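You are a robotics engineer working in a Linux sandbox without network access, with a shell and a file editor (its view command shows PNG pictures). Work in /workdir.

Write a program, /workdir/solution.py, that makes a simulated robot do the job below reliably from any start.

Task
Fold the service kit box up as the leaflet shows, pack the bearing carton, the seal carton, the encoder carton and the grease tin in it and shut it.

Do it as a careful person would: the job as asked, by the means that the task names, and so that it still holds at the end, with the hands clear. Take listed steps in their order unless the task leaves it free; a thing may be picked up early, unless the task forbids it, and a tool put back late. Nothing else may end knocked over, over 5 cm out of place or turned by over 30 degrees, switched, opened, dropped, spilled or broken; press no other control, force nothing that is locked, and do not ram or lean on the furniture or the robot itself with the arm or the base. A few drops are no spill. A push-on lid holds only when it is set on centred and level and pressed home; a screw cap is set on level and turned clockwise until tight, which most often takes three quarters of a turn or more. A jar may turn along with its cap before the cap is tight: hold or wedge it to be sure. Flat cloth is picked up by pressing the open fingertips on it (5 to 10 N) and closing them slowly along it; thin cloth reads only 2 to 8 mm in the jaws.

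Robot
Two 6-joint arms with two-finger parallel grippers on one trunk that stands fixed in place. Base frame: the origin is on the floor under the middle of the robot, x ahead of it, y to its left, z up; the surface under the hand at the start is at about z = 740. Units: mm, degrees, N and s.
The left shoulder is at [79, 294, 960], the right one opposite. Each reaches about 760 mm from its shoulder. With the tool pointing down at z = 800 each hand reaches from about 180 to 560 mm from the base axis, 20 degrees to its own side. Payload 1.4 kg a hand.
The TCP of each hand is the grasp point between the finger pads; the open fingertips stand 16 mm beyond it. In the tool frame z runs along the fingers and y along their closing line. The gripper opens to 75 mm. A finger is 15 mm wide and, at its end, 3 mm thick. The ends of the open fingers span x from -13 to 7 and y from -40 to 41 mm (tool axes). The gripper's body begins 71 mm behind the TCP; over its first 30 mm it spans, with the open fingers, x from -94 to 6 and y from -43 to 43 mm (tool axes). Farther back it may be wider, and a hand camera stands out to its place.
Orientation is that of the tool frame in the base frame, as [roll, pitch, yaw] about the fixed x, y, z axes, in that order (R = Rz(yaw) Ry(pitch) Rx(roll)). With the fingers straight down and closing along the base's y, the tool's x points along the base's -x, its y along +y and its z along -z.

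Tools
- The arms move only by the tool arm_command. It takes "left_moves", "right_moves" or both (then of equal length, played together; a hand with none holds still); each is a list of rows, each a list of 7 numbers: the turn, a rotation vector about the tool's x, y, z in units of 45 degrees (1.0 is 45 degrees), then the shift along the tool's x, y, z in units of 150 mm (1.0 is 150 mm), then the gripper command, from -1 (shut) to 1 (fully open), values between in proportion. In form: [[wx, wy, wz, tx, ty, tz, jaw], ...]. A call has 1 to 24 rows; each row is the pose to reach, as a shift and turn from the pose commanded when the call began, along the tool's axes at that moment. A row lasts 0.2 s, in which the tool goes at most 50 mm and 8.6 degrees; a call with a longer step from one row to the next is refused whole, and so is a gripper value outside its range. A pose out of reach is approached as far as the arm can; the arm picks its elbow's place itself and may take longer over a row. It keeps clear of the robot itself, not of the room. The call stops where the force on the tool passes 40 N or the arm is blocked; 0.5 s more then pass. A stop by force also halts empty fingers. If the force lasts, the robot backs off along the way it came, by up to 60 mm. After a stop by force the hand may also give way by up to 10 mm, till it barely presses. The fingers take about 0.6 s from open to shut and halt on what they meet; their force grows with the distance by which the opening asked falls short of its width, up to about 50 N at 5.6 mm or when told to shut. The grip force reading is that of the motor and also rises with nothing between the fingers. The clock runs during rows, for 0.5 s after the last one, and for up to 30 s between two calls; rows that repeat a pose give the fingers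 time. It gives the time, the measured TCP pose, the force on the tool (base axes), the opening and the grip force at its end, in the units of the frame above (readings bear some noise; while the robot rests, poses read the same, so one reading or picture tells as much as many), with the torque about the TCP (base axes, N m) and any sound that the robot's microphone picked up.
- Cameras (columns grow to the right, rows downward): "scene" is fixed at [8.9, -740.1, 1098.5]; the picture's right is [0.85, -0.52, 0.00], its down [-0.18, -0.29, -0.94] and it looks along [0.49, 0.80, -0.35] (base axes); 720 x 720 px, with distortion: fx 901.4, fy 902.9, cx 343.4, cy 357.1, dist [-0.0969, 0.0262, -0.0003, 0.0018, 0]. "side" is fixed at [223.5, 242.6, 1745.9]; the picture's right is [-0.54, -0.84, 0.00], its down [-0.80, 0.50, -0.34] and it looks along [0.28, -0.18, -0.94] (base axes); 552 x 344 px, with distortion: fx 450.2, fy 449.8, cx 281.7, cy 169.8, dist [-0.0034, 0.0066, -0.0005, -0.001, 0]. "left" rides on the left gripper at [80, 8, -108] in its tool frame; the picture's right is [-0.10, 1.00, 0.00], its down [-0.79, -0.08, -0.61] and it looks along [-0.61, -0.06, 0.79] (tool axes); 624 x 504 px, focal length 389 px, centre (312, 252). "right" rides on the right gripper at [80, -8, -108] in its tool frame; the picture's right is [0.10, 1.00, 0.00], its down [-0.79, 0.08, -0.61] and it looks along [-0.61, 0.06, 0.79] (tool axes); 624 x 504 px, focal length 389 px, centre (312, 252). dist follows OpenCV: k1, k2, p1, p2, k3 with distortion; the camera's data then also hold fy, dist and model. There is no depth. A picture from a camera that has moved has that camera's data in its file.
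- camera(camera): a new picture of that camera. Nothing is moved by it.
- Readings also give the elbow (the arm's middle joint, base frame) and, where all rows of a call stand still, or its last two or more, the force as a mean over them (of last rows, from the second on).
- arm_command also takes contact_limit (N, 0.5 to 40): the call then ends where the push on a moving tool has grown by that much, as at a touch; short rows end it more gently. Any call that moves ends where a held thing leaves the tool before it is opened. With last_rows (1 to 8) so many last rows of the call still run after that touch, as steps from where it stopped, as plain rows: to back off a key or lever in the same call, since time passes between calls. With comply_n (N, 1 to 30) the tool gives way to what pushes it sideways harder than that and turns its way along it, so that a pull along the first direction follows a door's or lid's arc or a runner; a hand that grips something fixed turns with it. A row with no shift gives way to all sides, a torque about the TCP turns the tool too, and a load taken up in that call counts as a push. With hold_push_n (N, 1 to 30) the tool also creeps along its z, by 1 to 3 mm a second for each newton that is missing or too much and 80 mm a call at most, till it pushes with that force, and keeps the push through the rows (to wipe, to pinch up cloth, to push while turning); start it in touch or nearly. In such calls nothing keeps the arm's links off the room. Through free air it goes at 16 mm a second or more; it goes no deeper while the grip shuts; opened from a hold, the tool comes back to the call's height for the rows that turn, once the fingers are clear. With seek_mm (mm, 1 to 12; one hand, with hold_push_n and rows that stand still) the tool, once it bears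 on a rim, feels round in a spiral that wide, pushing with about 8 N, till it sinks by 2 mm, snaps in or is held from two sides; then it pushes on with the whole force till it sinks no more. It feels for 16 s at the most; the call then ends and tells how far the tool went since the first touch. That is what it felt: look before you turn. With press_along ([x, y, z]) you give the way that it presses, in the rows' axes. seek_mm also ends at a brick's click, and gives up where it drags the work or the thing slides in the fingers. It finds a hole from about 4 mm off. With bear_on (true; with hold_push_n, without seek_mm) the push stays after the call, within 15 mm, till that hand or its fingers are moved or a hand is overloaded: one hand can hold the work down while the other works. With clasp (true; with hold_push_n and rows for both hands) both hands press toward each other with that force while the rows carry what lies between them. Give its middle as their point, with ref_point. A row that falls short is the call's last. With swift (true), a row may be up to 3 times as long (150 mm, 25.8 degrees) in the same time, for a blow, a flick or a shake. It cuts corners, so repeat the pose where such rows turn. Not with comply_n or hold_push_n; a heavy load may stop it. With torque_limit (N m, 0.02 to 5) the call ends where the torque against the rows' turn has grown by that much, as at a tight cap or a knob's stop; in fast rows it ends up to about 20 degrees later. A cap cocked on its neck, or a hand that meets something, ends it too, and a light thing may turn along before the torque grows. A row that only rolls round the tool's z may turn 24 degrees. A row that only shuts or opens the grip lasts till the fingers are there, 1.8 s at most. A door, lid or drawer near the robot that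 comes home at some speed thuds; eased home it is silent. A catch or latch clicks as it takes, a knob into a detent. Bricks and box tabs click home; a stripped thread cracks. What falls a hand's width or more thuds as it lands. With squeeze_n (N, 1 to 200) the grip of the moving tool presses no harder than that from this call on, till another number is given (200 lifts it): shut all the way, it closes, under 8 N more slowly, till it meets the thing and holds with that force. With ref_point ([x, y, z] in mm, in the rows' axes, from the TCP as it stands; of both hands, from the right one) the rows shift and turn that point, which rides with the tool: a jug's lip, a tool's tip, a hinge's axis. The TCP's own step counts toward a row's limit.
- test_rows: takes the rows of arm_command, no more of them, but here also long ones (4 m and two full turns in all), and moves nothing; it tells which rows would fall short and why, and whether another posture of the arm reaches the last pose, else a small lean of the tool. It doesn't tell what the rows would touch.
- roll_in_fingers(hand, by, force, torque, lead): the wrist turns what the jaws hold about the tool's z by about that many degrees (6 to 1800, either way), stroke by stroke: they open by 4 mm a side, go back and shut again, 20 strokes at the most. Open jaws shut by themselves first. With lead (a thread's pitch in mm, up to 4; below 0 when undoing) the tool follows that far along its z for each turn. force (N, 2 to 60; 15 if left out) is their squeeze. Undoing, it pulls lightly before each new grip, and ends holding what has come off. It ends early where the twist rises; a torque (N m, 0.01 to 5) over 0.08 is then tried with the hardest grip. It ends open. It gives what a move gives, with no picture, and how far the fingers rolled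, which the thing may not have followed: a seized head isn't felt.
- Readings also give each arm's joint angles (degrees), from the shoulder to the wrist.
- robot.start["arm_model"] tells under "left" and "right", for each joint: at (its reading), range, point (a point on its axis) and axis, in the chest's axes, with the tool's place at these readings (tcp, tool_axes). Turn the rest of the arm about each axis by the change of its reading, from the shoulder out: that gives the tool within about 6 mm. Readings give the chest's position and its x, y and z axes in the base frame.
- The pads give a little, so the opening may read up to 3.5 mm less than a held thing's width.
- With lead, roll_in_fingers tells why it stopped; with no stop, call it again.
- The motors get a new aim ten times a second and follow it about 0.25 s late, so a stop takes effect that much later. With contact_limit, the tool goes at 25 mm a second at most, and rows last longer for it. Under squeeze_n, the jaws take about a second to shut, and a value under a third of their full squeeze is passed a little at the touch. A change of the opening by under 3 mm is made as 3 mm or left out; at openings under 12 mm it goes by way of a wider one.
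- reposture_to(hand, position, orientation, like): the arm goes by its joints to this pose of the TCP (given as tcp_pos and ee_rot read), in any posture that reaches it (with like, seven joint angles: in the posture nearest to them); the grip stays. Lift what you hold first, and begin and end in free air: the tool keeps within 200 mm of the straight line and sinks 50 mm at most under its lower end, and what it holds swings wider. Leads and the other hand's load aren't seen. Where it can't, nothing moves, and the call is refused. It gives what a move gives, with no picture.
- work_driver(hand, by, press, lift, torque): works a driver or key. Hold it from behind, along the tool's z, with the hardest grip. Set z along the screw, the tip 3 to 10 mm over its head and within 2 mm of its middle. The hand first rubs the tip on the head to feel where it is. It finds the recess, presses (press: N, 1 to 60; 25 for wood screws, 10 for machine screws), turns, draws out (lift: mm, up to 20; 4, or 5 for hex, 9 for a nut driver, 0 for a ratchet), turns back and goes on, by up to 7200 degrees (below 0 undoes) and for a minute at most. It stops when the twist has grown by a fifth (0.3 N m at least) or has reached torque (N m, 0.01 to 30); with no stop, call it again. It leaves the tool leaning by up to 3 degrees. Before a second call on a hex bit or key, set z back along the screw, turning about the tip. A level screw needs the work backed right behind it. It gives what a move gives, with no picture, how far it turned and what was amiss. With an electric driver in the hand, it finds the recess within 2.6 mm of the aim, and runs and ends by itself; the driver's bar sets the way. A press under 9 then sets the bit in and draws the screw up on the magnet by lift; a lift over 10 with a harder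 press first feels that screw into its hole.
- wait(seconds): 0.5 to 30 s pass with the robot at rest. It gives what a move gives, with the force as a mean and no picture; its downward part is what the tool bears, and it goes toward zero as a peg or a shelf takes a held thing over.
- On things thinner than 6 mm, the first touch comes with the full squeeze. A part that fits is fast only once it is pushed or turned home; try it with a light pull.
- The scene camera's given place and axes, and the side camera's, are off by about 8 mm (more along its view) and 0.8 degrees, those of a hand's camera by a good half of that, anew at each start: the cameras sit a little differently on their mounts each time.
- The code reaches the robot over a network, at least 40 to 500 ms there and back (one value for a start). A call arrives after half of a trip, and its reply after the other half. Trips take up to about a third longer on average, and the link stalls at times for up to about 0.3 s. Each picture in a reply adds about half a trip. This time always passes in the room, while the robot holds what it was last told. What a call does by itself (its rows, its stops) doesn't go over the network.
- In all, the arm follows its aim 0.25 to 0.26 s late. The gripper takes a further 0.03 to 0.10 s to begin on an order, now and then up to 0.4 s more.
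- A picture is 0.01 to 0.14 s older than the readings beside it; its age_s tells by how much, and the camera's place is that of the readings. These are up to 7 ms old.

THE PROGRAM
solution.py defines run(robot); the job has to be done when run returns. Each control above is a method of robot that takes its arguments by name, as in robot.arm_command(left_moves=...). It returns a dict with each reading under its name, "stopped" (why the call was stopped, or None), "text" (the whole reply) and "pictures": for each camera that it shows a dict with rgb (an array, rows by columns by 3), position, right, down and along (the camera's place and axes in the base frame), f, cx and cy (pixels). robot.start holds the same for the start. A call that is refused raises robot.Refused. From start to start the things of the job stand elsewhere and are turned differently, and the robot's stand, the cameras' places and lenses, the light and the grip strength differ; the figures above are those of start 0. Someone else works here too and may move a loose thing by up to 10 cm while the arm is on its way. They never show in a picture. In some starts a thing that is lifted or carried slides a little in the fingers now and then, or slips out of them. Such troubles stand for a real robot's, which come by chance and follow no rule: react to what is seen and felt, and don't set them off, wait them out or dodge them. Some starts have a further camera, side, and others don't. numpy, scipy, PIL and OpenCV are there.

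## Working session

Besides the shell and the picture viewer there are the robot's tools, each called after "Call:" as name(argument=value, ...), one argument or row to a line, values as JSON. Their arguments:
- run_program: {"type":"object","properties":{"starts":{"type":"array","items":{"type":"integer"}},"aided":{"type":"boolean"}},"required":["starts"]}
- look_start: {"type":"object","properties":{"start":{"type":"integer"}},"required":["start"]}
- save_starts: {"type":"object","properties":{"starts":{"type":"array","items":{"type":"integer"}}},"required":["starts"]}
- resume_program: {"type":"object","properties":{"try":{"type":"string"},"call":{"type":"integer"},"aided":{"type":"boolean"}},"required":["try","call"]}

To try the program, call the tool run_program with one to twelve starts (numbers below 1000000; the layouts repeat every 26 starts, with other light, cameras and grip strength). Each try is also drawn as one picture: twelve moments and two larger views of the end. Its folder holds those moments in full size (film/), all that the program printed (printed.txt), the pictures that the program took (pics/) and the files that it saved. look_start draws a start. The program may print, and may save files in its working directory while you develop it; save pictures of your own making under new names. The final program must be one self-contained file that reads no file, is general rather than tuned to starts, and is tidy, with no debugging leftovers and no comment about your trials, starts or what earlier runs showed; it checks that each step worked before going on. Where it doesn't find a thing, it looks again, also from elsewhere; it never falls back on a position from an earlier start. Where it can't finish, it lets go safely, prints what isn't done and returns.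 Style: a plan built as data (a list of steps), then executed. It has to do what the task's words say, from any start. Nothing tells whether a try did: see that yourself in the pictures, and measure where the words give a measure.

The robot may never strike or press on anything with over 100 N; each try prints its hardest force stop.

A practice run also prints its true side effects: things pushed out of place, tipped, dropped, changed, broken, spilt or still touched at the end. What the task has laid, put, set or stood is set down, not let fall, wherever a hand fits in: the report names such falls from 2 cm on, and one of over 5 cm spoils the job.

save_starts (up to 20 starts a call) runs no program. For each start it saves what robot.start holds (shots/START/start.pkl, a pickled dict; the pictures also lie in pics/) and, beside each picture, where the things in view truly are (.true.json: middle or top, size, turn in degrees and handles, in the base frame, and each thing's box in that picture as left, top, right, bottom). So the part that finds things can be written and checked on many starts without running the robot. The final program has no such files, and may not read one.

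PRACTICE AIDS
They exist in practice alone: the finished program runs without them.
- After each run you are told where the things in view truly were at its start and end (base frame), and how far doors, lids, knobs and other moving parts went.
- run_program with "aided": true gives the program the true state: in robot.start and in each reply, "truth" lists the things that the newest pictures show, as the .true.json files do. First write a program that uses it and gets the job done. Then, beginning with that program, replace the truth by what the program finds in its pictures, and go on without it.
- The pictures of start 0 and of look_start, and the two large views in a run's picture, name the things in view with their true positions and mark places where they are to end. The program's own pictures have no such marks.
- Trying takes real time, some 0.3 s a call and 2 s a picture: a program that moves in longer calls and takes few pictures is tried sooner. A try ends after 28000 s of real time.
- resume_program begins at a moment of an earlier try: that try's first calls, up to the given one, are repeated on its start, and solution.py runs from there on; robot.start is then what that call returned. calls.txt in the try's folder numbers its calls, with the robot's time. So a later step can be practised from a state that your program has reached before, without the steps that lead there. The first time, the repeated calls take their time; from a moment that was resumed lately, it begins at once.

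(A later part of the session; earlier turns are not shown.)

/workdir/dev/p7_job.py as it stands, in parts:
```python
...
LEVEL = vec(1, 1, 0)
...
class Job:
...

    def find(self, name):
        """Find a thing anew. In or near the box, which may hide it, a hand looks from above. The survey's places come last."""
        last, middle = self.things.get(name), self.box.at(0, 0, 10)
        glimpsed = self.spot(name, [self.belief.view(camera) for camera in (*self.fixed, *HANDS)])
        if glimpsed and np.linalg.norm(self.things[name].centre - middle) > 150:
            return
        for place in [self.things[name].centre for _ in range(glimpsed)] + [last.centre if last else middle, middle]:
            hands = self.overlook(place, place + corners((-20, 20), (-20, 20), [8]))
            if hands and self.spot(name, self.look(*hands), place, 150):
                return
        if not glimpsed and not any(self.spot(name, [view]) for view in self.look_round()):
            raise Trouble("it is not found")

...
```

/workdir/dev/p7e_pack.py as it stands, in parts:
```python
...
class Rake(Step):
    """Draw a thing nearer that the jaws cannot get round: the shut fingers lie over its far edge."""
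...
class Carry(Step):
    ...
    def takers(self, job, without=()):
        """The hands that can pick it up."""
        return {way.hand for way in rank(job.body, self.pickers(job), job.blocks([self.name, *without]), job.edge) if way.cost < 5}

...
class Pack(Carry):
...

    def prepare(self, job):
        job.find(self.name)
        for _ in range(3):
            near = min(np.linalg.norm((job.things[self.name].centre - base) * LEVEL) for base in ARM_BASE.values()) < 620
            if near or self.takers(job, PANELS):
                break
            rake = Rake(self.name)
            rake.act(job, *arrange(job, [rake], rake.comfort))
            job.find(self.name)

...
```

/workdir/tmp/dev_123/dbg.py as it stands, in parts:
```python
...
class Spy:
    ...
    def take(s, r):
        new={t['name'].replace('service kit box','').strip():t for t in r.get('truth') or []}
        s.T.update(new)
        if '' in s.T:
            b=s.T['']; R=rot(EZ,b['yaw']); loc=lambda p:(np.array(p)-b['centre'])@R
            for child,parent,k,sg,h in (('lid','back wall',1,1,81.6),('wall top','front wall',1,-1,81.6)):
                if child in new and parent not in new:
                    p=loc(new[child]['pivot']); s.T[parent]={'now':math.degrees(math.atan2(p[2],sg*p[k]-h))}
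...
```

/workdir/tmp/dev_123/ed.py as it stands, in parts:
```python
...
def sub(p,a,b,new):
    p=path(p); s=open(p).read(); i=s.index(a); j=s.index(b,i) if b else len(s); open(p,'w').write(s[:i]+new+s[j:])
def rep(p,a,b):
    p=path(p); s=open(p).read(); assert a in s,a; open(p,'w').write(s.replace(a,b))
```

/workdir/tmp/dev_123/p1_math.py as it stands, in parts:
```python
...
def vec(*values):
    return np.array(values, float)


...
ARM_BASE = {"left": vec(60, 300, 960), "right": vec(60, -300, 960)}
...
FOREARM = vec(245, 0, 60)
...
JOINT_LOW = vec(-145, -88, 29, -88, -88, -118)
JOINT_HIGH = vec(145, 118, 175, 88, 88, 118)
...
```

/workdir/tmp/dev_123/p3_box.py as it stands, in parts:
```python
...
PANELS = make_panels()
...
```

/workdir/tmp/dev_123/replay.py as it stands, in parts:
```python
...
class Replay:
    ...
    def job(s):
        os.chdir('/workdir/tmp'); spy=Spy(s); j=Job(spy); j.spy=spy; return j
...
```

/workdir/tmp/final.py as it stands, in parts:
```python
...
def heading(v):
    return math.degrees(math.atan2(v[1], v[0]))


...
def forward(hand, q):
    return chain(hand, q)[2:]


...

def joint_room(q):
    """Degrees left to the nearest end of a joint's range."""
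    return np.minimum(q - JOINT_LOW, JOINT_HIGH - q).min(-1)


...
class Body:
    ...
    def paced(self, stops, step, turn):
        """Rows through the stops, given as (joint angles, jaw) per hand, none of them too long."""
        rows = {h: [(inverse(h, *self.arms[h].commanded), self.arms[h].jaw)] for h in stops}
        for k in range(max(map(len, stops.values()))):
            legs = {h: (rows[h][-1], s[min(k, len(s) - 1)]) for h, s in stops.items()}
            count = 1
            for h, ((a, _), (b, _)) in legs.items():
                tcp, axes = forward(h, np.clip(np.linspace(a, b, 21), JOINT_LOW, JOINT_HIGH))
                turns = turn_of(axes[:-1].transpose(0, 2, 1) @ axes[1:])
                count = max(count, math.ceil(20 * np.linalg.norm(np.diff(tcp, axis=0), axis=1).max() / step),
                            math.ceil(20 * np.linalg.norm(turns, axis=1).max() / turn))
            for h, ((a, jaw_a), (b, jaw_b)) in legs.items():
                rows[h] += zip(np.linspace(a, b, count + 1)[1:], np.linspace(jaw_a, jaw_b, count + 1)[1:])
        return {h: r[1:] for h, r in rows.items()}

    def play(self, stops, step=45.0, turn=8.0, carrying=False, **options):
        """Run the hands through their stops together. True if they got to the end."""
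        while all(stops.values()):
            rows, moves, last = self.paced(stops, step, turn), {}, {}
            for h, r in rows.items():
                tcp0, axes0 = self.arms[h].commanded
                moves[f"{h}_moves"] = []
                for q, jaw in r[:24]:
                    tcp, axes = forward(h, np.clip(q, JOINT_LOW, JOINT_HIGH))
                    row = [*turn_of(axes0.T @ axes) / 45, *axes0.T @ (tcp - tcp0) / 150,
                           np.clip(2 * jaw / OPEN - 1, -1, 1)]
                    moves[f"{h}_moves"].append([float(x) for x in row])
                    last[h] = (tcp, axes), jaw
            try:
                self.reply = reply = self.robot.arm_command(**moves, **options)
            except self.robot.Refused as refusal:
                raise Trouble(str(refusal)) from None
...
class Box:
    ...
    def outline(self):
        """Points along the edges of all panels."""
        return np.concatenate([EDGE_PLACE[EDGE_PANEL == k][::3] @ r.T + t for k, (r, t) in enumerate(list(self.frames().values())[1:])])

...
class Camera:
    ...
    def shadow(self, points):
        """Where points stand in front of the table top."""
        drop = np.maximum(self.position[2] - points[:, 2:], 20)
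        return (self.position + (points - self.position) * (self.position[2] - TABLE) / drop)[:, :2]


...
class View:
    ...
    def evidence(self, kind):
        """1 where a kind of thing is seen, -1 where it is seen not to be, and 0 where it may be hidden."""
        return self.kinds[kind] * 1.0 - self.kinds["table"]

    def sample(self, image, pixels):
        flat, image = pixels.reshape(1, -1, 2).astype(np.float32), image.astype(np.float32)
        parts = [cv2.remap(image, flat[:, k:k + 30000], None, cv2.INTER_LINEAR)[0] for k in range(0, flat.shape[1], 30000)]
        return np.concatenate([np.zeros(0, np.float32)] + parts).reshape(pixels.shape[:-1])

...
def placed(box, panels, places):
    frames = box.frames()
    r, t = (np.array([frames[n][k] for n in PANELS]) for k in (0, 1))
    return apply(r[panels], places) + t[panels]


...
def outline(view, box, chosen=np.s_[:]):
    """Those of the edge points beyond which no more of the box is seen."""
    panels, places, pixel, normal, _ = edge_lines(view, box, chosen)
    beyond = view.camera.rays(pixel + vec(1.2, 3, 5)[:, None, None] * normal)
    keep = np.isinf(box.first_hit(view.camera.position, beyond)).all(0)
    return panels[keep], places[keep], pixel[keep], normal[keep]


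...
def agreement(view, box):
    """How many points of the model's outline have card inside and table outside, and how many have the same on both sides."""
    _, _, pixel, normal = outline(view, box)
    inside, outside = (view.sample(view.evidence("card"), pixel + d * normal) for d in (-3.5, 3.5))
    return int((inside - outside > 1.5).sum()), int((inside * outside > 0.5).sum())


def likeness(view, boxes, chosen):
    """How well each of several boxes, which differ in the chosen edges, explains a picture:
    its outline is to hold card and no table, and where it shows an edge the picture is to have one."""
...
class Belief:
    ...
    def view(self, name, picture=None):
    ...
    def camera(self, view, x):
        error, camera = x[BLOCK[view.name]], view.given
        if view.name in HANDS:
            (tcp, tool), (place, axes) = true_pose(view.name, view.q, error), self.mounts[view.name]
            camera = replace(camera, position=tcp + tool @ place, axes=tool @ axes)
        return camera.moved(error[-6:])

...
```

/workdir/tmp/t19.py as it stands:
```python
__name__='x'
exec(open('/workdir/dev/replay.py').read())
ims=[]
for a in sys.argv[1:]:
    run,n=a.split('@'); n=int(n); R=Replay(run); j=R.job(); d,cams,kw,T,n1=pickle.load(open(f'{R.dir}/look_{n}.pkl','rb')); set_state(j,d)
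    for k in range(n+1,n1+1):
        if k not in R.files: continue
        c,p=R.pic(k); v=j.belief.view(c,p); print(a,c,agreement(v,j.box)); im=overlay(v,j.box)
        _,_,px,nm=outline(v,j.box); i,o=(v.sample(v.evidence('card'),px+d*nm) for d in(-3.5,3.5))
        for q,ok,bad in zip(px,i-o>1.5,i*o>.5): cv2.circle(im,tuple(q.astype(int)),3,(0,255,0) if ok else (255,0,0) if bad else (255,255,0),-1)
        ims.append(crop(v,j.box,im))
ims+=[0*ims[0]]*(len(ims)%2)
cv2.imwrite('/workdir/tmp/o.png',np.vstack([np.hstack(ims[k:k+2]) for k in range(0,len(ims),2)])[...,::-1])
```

View /workdir/tmp/o.png

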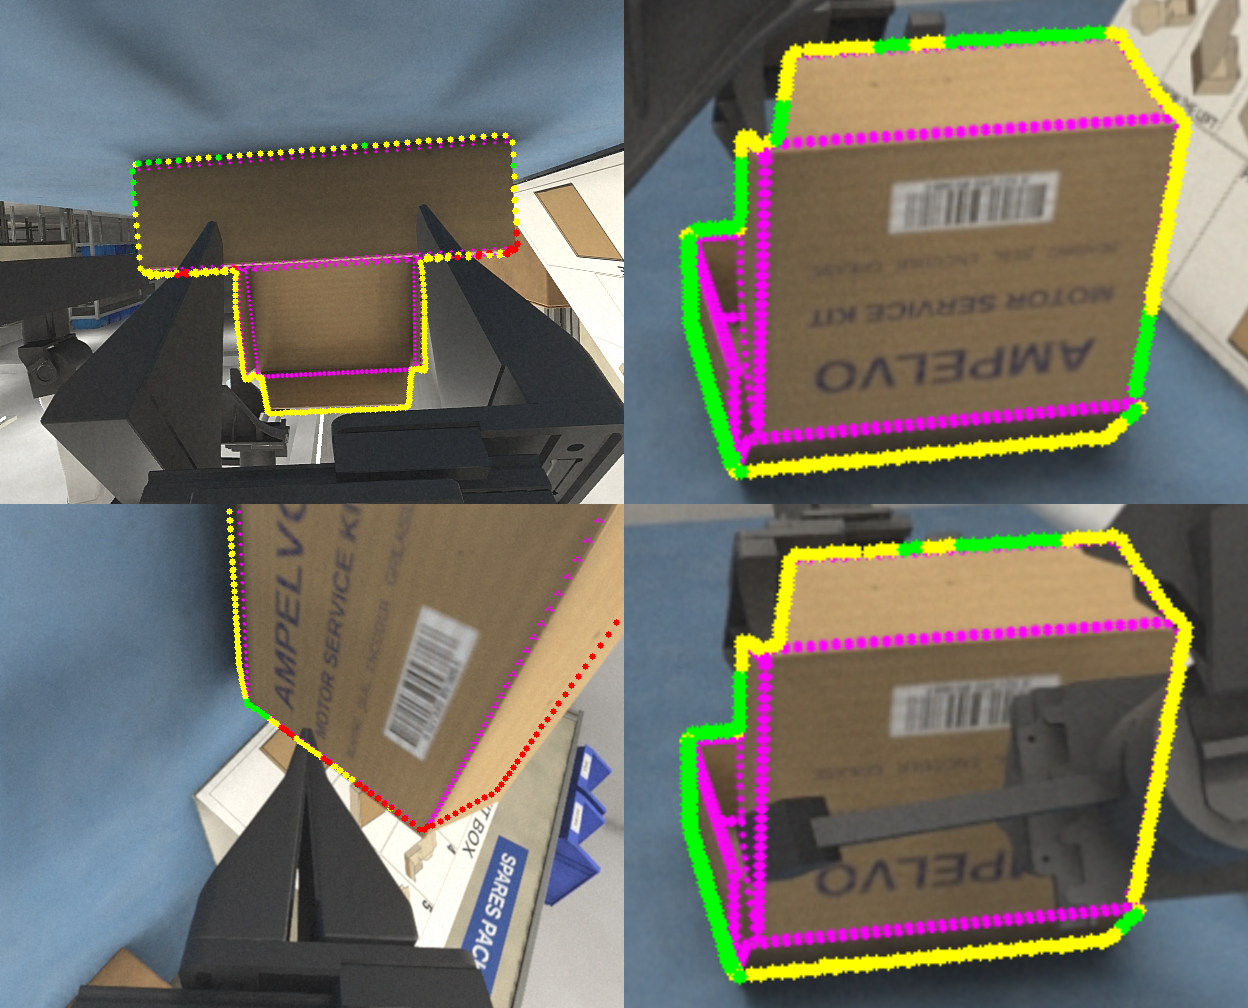

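```bash
cd /workdir; cp -r dev tmp/dev_124; cat > tmp/e2.py <<'E'
from ed import *
rep('p1_',"def joint_room(q):",'''def within_range(q):
    """The nearest joint angles that the arm can take. An elbow that is too straight is bent so that the tool keeps its turn."""
    short = np.clip(JOINT_LOW[2] - q[..., 2:3], 0, JOINT_LOW[2] - heading(FOREARM[::2]))
    return np.clip(q - short * vec(0, 0.5, 0, 0.5, 0, 0), JOINT_LOW, JOINT_HIGH)


def joint_room(q):''')
rep('p2',"forward(h, np.clip(np.linspace(a, b, 21), JOINT_LOW, JOINT_HIGH))","forward(h, within_range(np.linspace(a, b, 21)))")
rep('p2',"forward(h, np.clip(q, JOINT_LOW, JOINT_HIGH))","forward(h, within_range(q))")
rep('p4','''    """How many points of the model's outline have card inside and table outside, and how many have the same on both sides."""
    _, _, pixel, normal = outline(view, box)
    inside, outside = (view.sample(view.evidence("card"), pixel + d * normal) for d in (-3.5, 3.5))
    return int((inside - outside > 1.5).sum()), int((inside * outside > 0.5).sum())
''','''    """How many points of the model's outline have card inside and table outside, and how many have the same on both sides.
    Far behind the box the leaflet may stand, which is coloured much like card."""
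    panels, places, pixel, normal = outline(view, box)
    inside, outside = (view.sample(view.evidence("card"), pixel + d * normal) for d in (-3.5, 3.5))
    points = placed(box, panels, places)
    near = np.linalg.norm(view.camera.shadow(points) - points[:, :2], axis=1) < 170
    return int((inside - outside > 1.5).sum()), int(((inside * outside > 0.5) & (near | (inside < 0))).sum())
''')
rep('p7_','''    def find(self, name):
        """Find a thing anew. In or near the box, which may hide it, a hand looks from above. The survey's places come last."""''',
'''    def find(self, name, closely=False):
        """Find a thing anew. In or near the box, which may hide it, a hand looks from above. The survey's places come last."""''')
rep('p7_',"if glimpsed and np.linalg.norm(self.things[name].centre - middle) > 150:","if glimpsed and not closely and np.linalg.norm(self.things[name].centre - middle) > 150:")
sub('p7e','''    def prepare(self, job):
        job.find(self.name)''','''            rake = Rake(self.name)''','''    def prepare(self, job):
        """A thing far out is drawn nearer if no hand can take it there, and after every other try that has failed."""
        job.find(self.name, closely=self.setbacks > 0)
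        for _ in range(3):
            reach = min(np.linalg.norm((job.things[self.name].centre - base) * LEVEL) for base in ARM_BASE.values())
            if reach < (550 if self.setbacks % 2 else 620) or self.setbacks % 2 == 0 and self.takers(job, PANELS):
                break
''')
E
cd dev; PYTHONPATH=. python3 ../tmp/e2.py; cd ..; sed -n '/def prepare/,/def setting/p' dev/p7e_pack.py; cat dev/ed.py; python3 tmp/t19.py 124_start82@885 124_start82@891; grep -n "encoder" runs/124_start99/printed.txt | tail -3; grep -n "offset=" dev/p7b_fold.py | awk 'length>150'
```

```text
    def prepare(self, job):
        """A thing far out is drawn nearer if no hand can take it there, and after every other try that has failed."""
        job.find(self.name, closely=self.setbacks > 0)
        for _ in range(3):
            reach = min(np.linalg.norm((job.things[self.name].centre - base) * LEVEL) for base in ARM_BASE.values())
            if reach < (550 if self.setbacks % 2 else 620) or self.setbacks % 2 == 0 and self.takers(job, PANELS):
                break
            rake = Rake(self.name)
            rake.act(job, *arrange(job, [rake], rake.comfort))
            job.find(self.name)

    def setting(self, box, facing, lean):
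import glob
def path(p): p=p.rstrip("_"); return (glob.glob(f'/workdir/dev/{p}_*.py')+glob.glob(f'/workdir/dev/{p}.py'))[0]
def sub(p,a,b,new):
    p=path(p); s=open(p).read(); i=s.index(a); j=s.index(b,i) if b else len(s); open(p,'w').write(s[:i]+new+s[j:])
def rep(p,a,b):
    p=path(p); s=open(p).read(); assert a in s,a; open(p,'w').write(s.replace(a,b))
124_start82@885 left (11, 5)
124_start82@885 scene (171, 0)
124_start82@891 right (10, 1)
124_start82@891 scene (141, 0)
4:pack encoder carton: it is out of reach
5:pack encoder carton: it is out of reach
6:pack encoder carton: it is out of reach
60:        job.move(hand, replace(both, jaw=0, offset=crease.inner_tip(length + self.foothold(0) + 1), force=both.force - 2 * crease.out), hold=2, squeeze_n=5)
```

```bash
cd /workdir; cat dev/p7b_fold.py dev/p7c_hem.py
```

```text
# ------------------------------------------------- the sides, wings and flap

STARTED = 30.0


def flap_of(name):
    """How far a panel's edge is from its crease, and the places along the crease where it can be worked."""
    return {"side": (WALL, (-55, -28, 0, 28, 55)), "wing": (43.8, (205, 228, 250)),
            "flap": (44.4, (-30, 0, 30)), "top": (57.6, (-16, 0, 16))}[name[:4]]


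def over_foot(crease, foot, height, roll=0.0):
    return Goal(foot + height * crease.up, crease.axes(roll), OPEN, crease.inner_tip(OPEN))


class Pinch(Step):
    """The inner finger stands on the parent panel. The outer one is squeezed to the panel's
    edge and takes it up as the hand rolls."""
    comfort = 3.5

    @staticmethod
    def path(crease, inside, begin, turn):
        """As the hand rolls, the inner finger slides to the crease."""
        length, path = flap_of(crease.name)[0], []
        below = min(length * sind(begin), 16)
        for angle in np.linspace(begin, begin + turn, 10):
            foot = crease.point - inside * np.interp(angle - begin, (10, 35), (1, 0.2)) * crease.out + CARD / 2 * crease.up
            span = crease.point + length * crease.ray(angle) - CARD / 2 * crease.ray(angle + 90) - foot
            width = math.sqrt(span @ span - below ** 2)
            roll = math.degrees(math.atan2(span @ crease.up, span @ crease.out) - math.atan2(below, width))
            lift = crease_moment(crease.name, angle - 0.7 * begin) / length * crease.ray(angle + 90)
            force = -24 * crease.up - np.interp(roll, (-2, 10), (2, 6)) * crease.out
            path.append(Goal(foot, crease.axes(roll), 0, crease.inner_tip(width), force, np.cross(span, lift) / 1000))
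        return [replace(path[0], moment=np.cross(12 * crease.out, path[0].force) / 1000)] + path[1:]

    def foothold(self, begin):
        """How far inside the crease the inner finger comes down."""
        length = flap_of(self.name)[0]
        return min(max(11 + begin / 3, 60 - length), OPEN - 9 - length * cosd(begin))

    def workers(self, job, box):
        (length, places), ways = flap_of(self.name), []
        for (hand, crease, cost), turn in product(stances(box, self.name, places), (52, 40)):
            path = [replace(g, jaw=length + 10) for g in self.path(crease, self.foothold(0), 10, turn)]
            goals = [over_foot(crease, path[0].point, h, -2.3) for h in (70, 0)] + path[:3] + path[-1:]
            ways.append(Way(hand, goals, cost + (52 - turn) / 20, (crease, turn)))
        return ways

    def act(self, job, way):
        job.approach(way)
        hand, arm, length, turn = way.hand, job.arms[way.hand], flap_of(self.name)[0], way.detail[1]
        begin, crease = max(job.box.angles[self.name], 0), way.detail[0].on(job.box)
        foot = self.path(crease, self.foothold(begin), begin, turn)[0].point
        shift = job.aim(hand, over_foot(crease, foot, 8 + length * sind(begin), -2.3)) * LEVEL
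        stand = over_foot(crease, foot + shift, 0, -2.3)
        both = replace(stand, force=-13 * crease.up, moment=np.cross(25 * crease.out, -13 * crease.up) / 1000)
        job.land(hand, stand, both)
        job.move(hand, replace(both, jaw=0, offset=crease.inner_tip(length + self.foothold(0) + 1), force=both.force - 2 * crease.out), hold=2, squeeze_n=5)
        job.note("touch", hand, crease)
        if arm.width > length * cosd(begin) + 3:
            path = self.path(crease, arm.width - length * cosd(begin), begin, turn)
            shift = (arm.at(crease.inner_tip(arm.width)) - path[0].point) * LEVEL
            job.move(hand, path[0].shifted(shift), step=12)
            for part in (path[:1], path[1:]):
                if not job.body.move(hand, *(g.shifted(shift) for g in part), turn=6, step=30, squeeze_n=18):
                    break
                job.note("roll", hand, crease)
        foot = arm.at(crease.inner_tip(arm.width))
        job.move(hand, replace(over_foot(crease, foot, 0, 15), force=-5 * crease.up), *(over_foot(crease, foot, h) for h in (8, 70)))
        job.look(hand, folds={self.name: (begin - 5, 80)}, moved=5)


@dataclass
class Fold(Step):
    """The inner finger stands on the parent panel. The jaws close on a panel that has been started, first on its
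    edge and then on its outer face, so that their opening sets its angle. It is taken as far as `end`."""
    end: float = 135.0
    comfort = 1.4

    def path(self, crease, inside, begin):
        length, foot, path = flap_of(crease.name)[0], crease.point - inside * crease.out + CARD / 2 * crease.up, []
        for angle in np.linspace(begin, self.end if inside > 40 else min(self.end, 135), 9):
            roll = np.interp(angle, (begin, max(begin + 35, 110), 150, 172), (0, 38, 38, 30))
            line, face = crease.ray(roll), crease.ray(angle - 90)
            width = ((crease.point - foot) @ face + CARD / 2) / (line @ face) + 1.5 * sind(roll)
            if angle - roll < 90:
                width = (crease.point + length * crease.ray(angle) + CARD / 2 * face - foot) @ line
            width, (weight, pull) = min(width, OPEN), (20, 2) if angle < 115 else (16, 5)
            path.append(Goal(foot, crease.axes(roll), width - 1.5, crease.inner_tip(width), -weight * crease.up - pull * crease.out))
        return path

    def reach_in(self, angle):
        """How far inside the crease the inner finger can stand while the outer one clears the panel's edge."""
        return min(OPEN - 8 - flap_of(self.name)[0] * cosd(angle), 48)

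    def workers(self, job, box):
        ways, begin = [], max(box.angles[self.name], 35)
        for hand, crease, cost in stances(box, self.name, flap_of(self.name)[1]):
            path = self.path(crease, self.reach_in(begin), begin)
            ways.append(Way(hand, [over_foot(crease, path[0].point, 70), path[0], path[3], path[5], path[-1]], cost, crease))
        return ways

    def act(self, job, way):
        job.approach(way)
        hand, begin, crease = way.hand, job.box.angles[self.name], way.detail.on(job.box)
        wide, foot = (self.path(crease, self.reach_in(angle), begin)[0].point for angle in (max(begin - 25, 0), begin))
        shift = job.aim(hand, over_foot(crease, wide, flap_of(self.name)[0] * sind(begin) + 8)) * LEVEL
        job.move(hand, over_foot(crease, wide + shift, 12), step=15)
        stand = over_foot(crease, foot + shift, 0)
        job.land(hand, stand, replace(stand, force=-10 * crease.up))
        landed = job.arms[hand].at(stand.offset)
        path = self.path(crease, (crease.point - landed) @ crease.out, begin)
        path, back = [g.shifted(crease.axis * ((landed - g.point) @ crease.axis)) for g in path], []
        job.note("stand", hand, crease)
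        for part in (path[:1], path[1:3], path[3:5], path[5:7], path[7:8], path[8:], path[8:]):
            if not job.body.move(hand, *part, step=20, turn=4, squeeze_n=30):
                break
            job.note("at w%.1f" % part[-1].jaw, hand, crease)
            back = [replace(part[0], force=0.75 * part[0].force)] + back[:2]
        job.move(hand, *back, replace(over_foot(crease, path[0].point, 0), force=-4 * crease.up),
                 *(over_foot(crease, path[0].point + 6 * crease.out, height) for height in (10, 75)))
        job.look(hand, folds={self.name: (begin - 5, 110)}, moved=5)


class Press(Step):
    """The shut fingers push a standing side far over, so that it stays upright. The other hand holds the box down."""

    def goal(self, crease, rest, angle):
        """From where its ears meet the flat walls, a side resists more and more."""
        moment = crease_moment(self.name, angle) * np.clip((angle - rest) / 55, 0, 1) + 22 * max(angle - 136, 0)
        lever, off, normal = np.interp(angle, (90, 130), (38, 43)), 4.5 + 14 * sind(max(100 - angle, 0)), crease.ray(angle + 90)
        return Goal(crease.point + lever * crease.ray(angle) - off * normal, crease.axes(-6), 0, tip_point(crease.lean), moment / lever * normal)

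    def done(self, job):
        """The rolled wall can pull the rest."""
        return job.box.angles[self.name] > self.least - 2 * self.tries

    def spoilt(self, job):
        return self.progress(job) < 70 and super().spoilt(job)

    def beside(self, crease, rest):
        return self.goal(crease, rest, rest).shifted(12 * crease.out)

    def creases(self):
        return {self.name: (60, 100), tuple(family(self.name)[1:]): (-35, 0)}

    def workers(self, job, box):
        ways, rest = [], box.angles[self.name]
        for hand, crease, cost in stances(box, self.name, flap_of(self.name)[1]):
            beside = self.beside(crease, rest)
            ways.append(Way(hand, [beside.shifted(45 * EZ), beside, *(self.goal(crease, rest, a) for a in (100, 130, 155))], cost, crease))
        return ways

    def helpers(self, job, box):
        inward = -Crease(box, self.name, 0).out
        far = np.sign(inward @ box.axes[:, 0])
        return pin_ways(box, [(far * u, v, 16) for u in (0, 45) for v in (-97, -40, 40, 110)], 8 * inward)

    def mismatch(self, worker, helper):
        return ((helper.detail[1] - worker.detail.stance[0]) / 90) ** 2

    def act(self, job, worker, helper):
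        hand, down = worker.hand, pin(job, helper)
        job.approach(worker)
        rest, crease = job.box.angles[self.name], worker.detail.on(job.box)
        end, beside = overfold(self.angle) + (rest > 76) * min(self.angle - rest, 6), self.beside(crease, rest)
        shift = job.aim(hand, beside)
        for angle in (*np.arange(rest + 10, end - 5, 12), end, end):
            shift = shift + 0.7 * np.clip(braced(job, hand, [self.goal(crease, rest, angle)], shift, down, step=15), -15, 15)
            job.note("%.0f" % angle, hand, crease)
        eased = self.goal(crease, rest, 115).slack()
        job.follow({hand: [self.goal(crease, rest, 130), eased, eased.shifted(45 * EZ)], helper.hand: [down]}, step=20)
        job.look(hand, folds=self.creases())
        unpin(job, helper.hand, down)


# ----------------------------------------------------------------- the ears

class Twist(Step):
    """Pinch an ear and twist it in, while the other hand holds the box down."""

    def goal(self, box, grip, angle, jaw):
        """The fingers come down along the crease and lie on both faces of the ear."""
        camera, lean = grip
        crease = Crease(box, self.name, 119 * np.sign(PANELS[self.name].outline[0, 0]))
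        down, ray = -np.sign(crease.axis[2]) * crease.axis, crease.ray(angle)
        axes = np.column_stack([camera * ray, camera * np.cross(down, ray), down]) @ rot(EY, -lean)
        return Goal(crease.point + 40 * ray, axes, jaw)

    def creases(self):
        return {self.name: (-15, 115), PANELS[self.name].parent: (70, 98)}

    def sweep(self, box, ahead):
        """Where the twist begins and ends. The jaws may come down `ahead` of the ear, which their closing then turns."""
        rest = box.angles[self.name]
        return rest + ahead, overfold(self.angle) + (rest > 45) * min((self.angle - rest) / 2, 10)

    def workers(self, job, box):
        ways = []
        for ahead, camera, lean in product((0, 25)[:1 + (box.angles[self.name] < 45)], (1, -1), (-30, -15, 0, 15, 30)):
            begin, end = self.sweep(box, ahead)
            turns = (begin, 45 + ahead), (max(begin, 45), 3), (self.angle, 26), (110, 3), (end, 3)
            goals = [self.goal(box, (camera, lean), *turn) for turn in turns]
            goals = [goals[0].shifted(65 * EZ), *goals, goals[2].shifted(65 * EZ)]
            ways += [Way(hand, goals, ahead / 60 + abs(lean) / 60, ((camera, lean), ahead)) for hand in HANDS]
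        return ways

    def helpers(self, job, box):
        return pin_ways(box, [(u, v, 14) for u in (-45, 0, 45) for v in ((30, 110, 160) if "front" in self.name else (-30, -97, 230))])

    def mismatch(self, worker, helper):
        return np.linalg.norm(helper.goals[-1].point - worker.goals[3].point) / 300

    def act(self, job, worker, helper):
        hand, (grip, ahead), down = worker.hand, worker.detail, pin(job, helper)
        job.approach(worker)
        (begin, end), eased = self.sweep(job.box, ahead), self.angle + 18
        at = partial(self.goal, job.box, grip)
        astride = at(begin, 45 + ahead)
        shift = job.aim(hand, astride.shifted(34 * EZ))
        job.move(hand, astride.shifted(shift), step=15)
        job.move(hand, astride.shifted(shift, jaw=0), hold=3, squeeze_n=30)
        job.note("  pinched", job.arms[hand].width)
        job.move(hand, *[at(angle, 0) for angle in np.linspace(begin, end, int(end - begin) // 8 + 1)], turn=8.4, hold=12)
        job.note("  twisted", job.arms[hand].width, job.arms[hand].load.round(), job.spy.angles())
        job.move(hand, *[at(angle, 0) for angle in np.linspace(end, eased, 7)], turn=8.4)
        job.move(hand, at(eased, 26), at(eased, 26), at(self.angle, 26), at(self.angle, 26).shifted(65 * EZ))
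        job.look(hand, folds=self.creases())
        unpin(job, helper.hand, down)


# ----------------------------------------------------- the rolled front wall
# Its state is the front wall's angle and the curl: the sum of the two creases of its top.
# The first of these is the softer one and bends first.

FRONT_PANELS = ("front", "top", "inner", "side+", "side-", "front ear+", "front ear-")


def curled(box, wall, curl):
    top = min(0.83 * curl, 88)
    return box.folded({"front": wall, "top": top, "inner": curl - top})


class FrontStep(Step):
    """The helping hand holds the floor down behind the working one."""

    def helpers(self, job, box):
        spots = [(u, v, np.clip(800 / (HALF_V - v) + 4, 12, 16)) for u, v in product((-45, -15, 15, 45), (-5, 20, 45))]
        return pin_ways(box, spots, 14 * box.axes[:, 1])

    def creases(self):
        return {"front": (10, 92), ("top", "inner"): (15, 92)}

    def spoilt(self, job):
        return False

    def mismatch(self, worker, helper):
        return 2 * (helper.detail[1] / 45) ** 2 + ((helper.detail[0] - worker.detail.stance[0]) / 50) ** 2


class Curl(FrontStep):
    """The outer finger's pad pushes on the inner wall's edge and takes it off the table, by `least` millimetres."""
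    EDGE_V, JAW = -192.2, 40.0
    # How the three creases bend as the edge goes up, and the push that this takes.
    SHAPES = ((0, 0, 0, 8), (6, 6, 6, 10), (10, 14, 12, 11), (11, 26, 15, 11), (11, 38, 16, 9), (11, 50, 17, 7), (10, 60, 18, 5))

    def path(self, box, crease):
        """The push aims at the front wall's crease, so that the three panels buckle and don't rise as one."""
        path, rest = [], max(box.angles["top"] + box.angles["inner"], 0)
        for wall, top, inner, push in self.SHAPES:
            shape = box.folded({"front": wall + max(box.angles["front"], 0), "top": top + rest * (1 - top / 90), "inner": inner})
            edge = shape.on("inner", crease.stance[0], self.EDGE_V, -CARD / 2)
            force = push * (crease.point - edge) / np.linalg.norm(crease.point - edge) + 2 * EZ * (0 < top < 10)
            point = edge - np.clip(self.edge_height(box), 0, 22) * EZ
            path.append(Goal(point, crease.axes(0.4 * top - 10), self.JAW, crease.outer_tip(self.JAW), force))
        return [path[0].slack().shifted(11 * crease.out)] + path

    def edge_height(self, box):
        return box.on("inner", 0, self.EDGE_V, -CARD / 2)[2] - TABLE

    def progress(self, job):
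        return self.edge_height(job.box)

    def done(self, job):
        return self.progress(job) > self.least and job.box.angles["top"] + job.box.angles["inner"] > 20 - 4 * self.tries

    def touched(self):
        return family("front")

    def creases(self):
        return {"front": (0, 25), "top": (0, 55)}

    def workers(self, job, box):
        ways = []
        for hand, crease, cost in stances(box, "front", (-15, 0, 15), (-20, -8, 8, 20, 32)):
            path = self.path(box, crease)
            ways.append(Way(hand, [path[0].shifted(60 * EZ), *path[:2], path[-1]], cost, crease))
        return ways

    def act(self, job, worker, helper):
        hand, down = worker.hand, pin(job, helper)
        job.approach(worker)
        crease = worker.detail.on(job.box)
        beside, *path = self.path(job.box, crease)
        shift = job.aim(hand, beside.shifted(6 * EZ)) * LEVEL
        job.move(hand, beside.shifted(shift, force=-4 * EZ), step=8)
        braced(job, hand, [replace(path[0], force=path[0].force - 3 * EZ)], shift, down, step=10, hold=2)
        job.note("touch", hand, crease)
        for part in (path, path[-1:]):
            shift = shift + 0.8 * np.clip(braced(job, hand, part, shift, down, step=20), -12, 12)
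            job.note("", hand, crease)
        away = replace(worker.goals[0], point=beside.point + 85 * EZ + 15 * crease.out)
        job.follow({hand: [path[-1].slack().shifted(15 * crease.out), away], helper.hand: [down]}, step=45)
        job.look(hand, folds=self.creases())
        unpin(job, helper.hand, down)


class Hoist(FrontStep):
    """Take the inner wall by its faces, curl it over, and draw the front wall up by it."""

    @staticmethod
    def path(box, crease):
        def goal(wall, curl):
            point = curled(box, wall, curl).on("inner", crease.stance[0], -ROLL_V - 30)
            return Goal(point, crease.axes(np.clip(wall + curl - 90, -58, 18)), 0)

        first = box.angles["front"], box.angles["top"] + box.angles["inner"]
        return [goal(*shape) for shape in (first, (10, 60), (8, 80), (5, 108), (25, 90), (45, 66), (62, 50), (45, 47), (30, 46))]

    def done(self, job):
        angles = job.box.angles
        return angles["front"] > self.least and angles["top"] + angles["inner"] > 33

    def outcome(self, box):
        return curled(box, self.angle, 46)

    def workers(self, job, box):
        ways = []
        for hand, crease, cost in stances(box, "front", (-15, 0, 15), (-20, -8, 8, 20, 32)):
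            path = self.path(box, crease)
            goals = [drawn_back(path[0], 60), drawn_back(path[0], 0), path[3], path[6], drawn_back(path[-1], 45)]
            ways.append(Way(hand, goals, cost, crease))
        return ways

    def act(self, job, worker, helper):
        hand, down = worker.hand, pin(job, helper)
        job.approach(worker)
        path = self.path(job.box, worker.detail.on(job.box))
        shift = job.aim(hand, drawn_back(path[0], 35))
        job.move(hand, drawn_back(path[0], 0).shifted(shift), step=20)
        job.move(hand, path[0].shifted(shift), hold=3, squeeze_n=40)
        for part in (path[1:4], path[3:4], path[4:7], path[6:7]):
            shift = shift + 0.8 * np.clip(braced(job, hand, part, shift, down), -20, 20)
            job.note("", hand, worker.detail)
        job.move(hand, *path[7:], *(drawn_back(path[-1], by) for by in (0, 0, 45)))
        job.look(hand, folds={"front": (0, 50), "top": (20, 60)})
        unpin(job, helper.hand, down)


class Roll(FrontStep):
    """Stand the front wall up, roll its inner wall in over the ears, and press the tabs home."""
    LEAN = -20.0
    # The hand's roll, the outer fingertip's height, the opening, and how hard the hand pushes inward and down.
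    CLOSING = ((-66, 36, 66, 8, 2), (-54, 31, 62, 6, 3), (-43, 29, 59, 3, 4), (-30, 26, 54, 1, 6), (-16, 23, 47, 1, 8),
               (-4, 20, 37, 3, 10), (0, 15, 30, 5, 12), (0, 9, 25, 6, 14))
    # The opening, the squeeze that brings the tabs over their slots, and the press on the wall's top.
    LATCHING = ((0, 50, 0), (0, 13, 0), (0, 13, 12), (0, 13, 22), (0, 13, 33), (15, 13, 30), (24, 13, 26))

    @staticmethod
    def raising(box, crease):
        """The outer fingertip stands the front wall up, while the inner one passes over the inner wall."""
        path, rest = [], np.clip(box.angles["front"], 22, 60)
        for wall in [*np.linspace(rest, 80, 8), 85]:
            normal, push = crease.ray(wall + 90), min(0.16 * (wall - rest), 0.06 * wall + 1.7)
            force = push * (normal - np.interp(wall, (45, 65), (0, 0.45)) * crease.ray(wall))
            path.append(Goal(crease.point + 45 * crease.ray(wall) - 1.5 * normal, crease.axes(-61 - wall / 12), OPEN, crease.outer_tip(OPEN), force))
        return [path[0].shifted(40 * crease.out)] + path

    def closing(self, crease):
        """The outer fingertip backs the front wall. The hand rolls about it and the jaws close,
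        so that the inner fingertip bears on the inner wall's face and takes it round and down over the ears."""
        path = []
        for roll, high, width, inward, press in self.CLOSING:
            outer, axes = crease.point + high * EZ + CARD * crease.out, crease.axes(roll)
            span = axes @ (crease.inner_tip(width) - crease.outer_tip(width))
            force = -max(inward, 7 * bool(self.tries)) * crease.out - press * EZ
            path.append(Goal(outer, axes, width, crease.outer_tip(width), force, np.cross(span, -press * EZ) / 1000))
        return path

    def latching(self, box, crease, jaw, press=0.0):
        """The hand leans over till its body bears on the wall's top."""
        axes, tips, heel = Crease(box, "front", *crease.stance[:2], self.LEAN).axes(0), vec(-5, 0, TIP), vec(-94, 0, -71)
        lever = axes @ (heel - tips)
        return Goal(crease.point + (WALL + 3 - lever[2]) * EZ - 3.5 * crease.out, axes, jaw, tips,
                    -press * EZ - 4 * crease.out, np.cross(lever, -press * EZ) / 1000)

    def touched(self):
        return FRONT_PANELS

    def outcome(self, box):
        return box.folded({**dict.fromkeys(FRONT_PANELS, 89.5), "top": 81, "inner": 98})

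    def progress(self, job):
        return 0.0

    def done(self, job):
        return job.box.angles["front"] > 84 and job.box.angles["top"] + job.box.angles["inner"] > 165

    def workers(self, job, box):
        ways = []
        for camera, lean, hand in product((1, -1), (-8, 0, 8, 20, 32), HANDS):
            crease = Crease(box, "front", -40 * camera, camera, lean)
            up, close = self.raising(box, crease), self.closing(crease)
            goals = [up[0].shifted(20 * EZ + 15 * crease.out), up[1], up[-1], close[0], close[4], close[-1],
                     self.latching(box, crease, 10, 30), wall_grip(crease, self.outcome(box), 40).shifted(60 * EZ)]
            ways.append(Way(hand, goals, abs(lean) / 60, crease))
        return ways

    def act(self, job, worker, helper):
        hand, arm, down = worker.hand, job.arms[worker.hand], pin(job, helper)
        job.approach(worker)
        box, crease = job.box, worker.detail.on(job.box)

        def check():
            tip = arm.at(crease.outer_tip(arm.width)) - crease.point
            if tip[2] > WALL - 2 or tip @ crease.out < -8:
                raise Trouble("the fingertip has slipped over the wall's top")

        start, *path = self.raising(box, crease)
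        shift, turn = job.aim(hand, start), 0.0
        for goal in path:
            shift = shift + 0.6 * braced(job, hand, [goal], shift, down, step=12)
            job.note("", hand, crease)
        job.ck()
        job.body.sounds.clear()
        for goal in self.closing(crease):
            for _ in range(3):
                check()
                told = goal.shifted(shift, axes=rot(crease.axis, turn) @ goal.axes)
                job.follow({hand: [told], helper.hand: [bracing(down, goal.force)]}, step=15, squeeze_n=35)
                miss, lag = job.miss(hand, goal), turn_of(goal.axes @ arm.pose()[1].T) @ crease.axis
                shift, turn = np.clip(shift + 0.5 * miss, -30, 30), np.clip(turn + 0.6 * lag, -14, 14)
                job.note("w%.0f" % goal.jaw, hand, crease)
                if np.radians(lag) * goal.jaw - miss[2] < 5 and miss @ crease.out > -5:
                    break
        check()
        job.ck()
        leant = self.latching(box, crease, 25).shifted(5 * EZ)
        job.follow({hand: [goal.slack().shifted(shift * LEVEL / 2), leant], helper.hand: [down]}, step=15)
        shift = np.clip(job.miss(hand, leant), -8, 8) * LEVEL
        job.note("leant", hand, crease)
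        for jaw, squeeze, press in 4 * self.LATCHING:
            if "click" not in job.body.sounds:
                job.body.move(hand, self.latching(box, crease, jaw, press).shifted(shift), step=15, hold=4 if squeeze > 20 else 1, squeeze_n=squeeze)
                job.note("w%d s%d p%d" % (jaw, squeeze, press), hand, crease)
        latched = "click" in job.body.sounds
        job.belief.fast = FRONT_PANELS * latched
        for name in job.belief.fast:
            job.belief.assume([FOLD[name]], self.outcome(box).angles[name], 0.5)
        free = self.latching(box, crease, 40).slack().shifted(shift)
        job.move(hand, replace(free, jaw=arm.jaw), free, free, worker.goals[-1])
        unpin(job, helper.hand, down)
        if latched:
            job.look(hand, "scene")
        else:
            job.review(self.creases())
```

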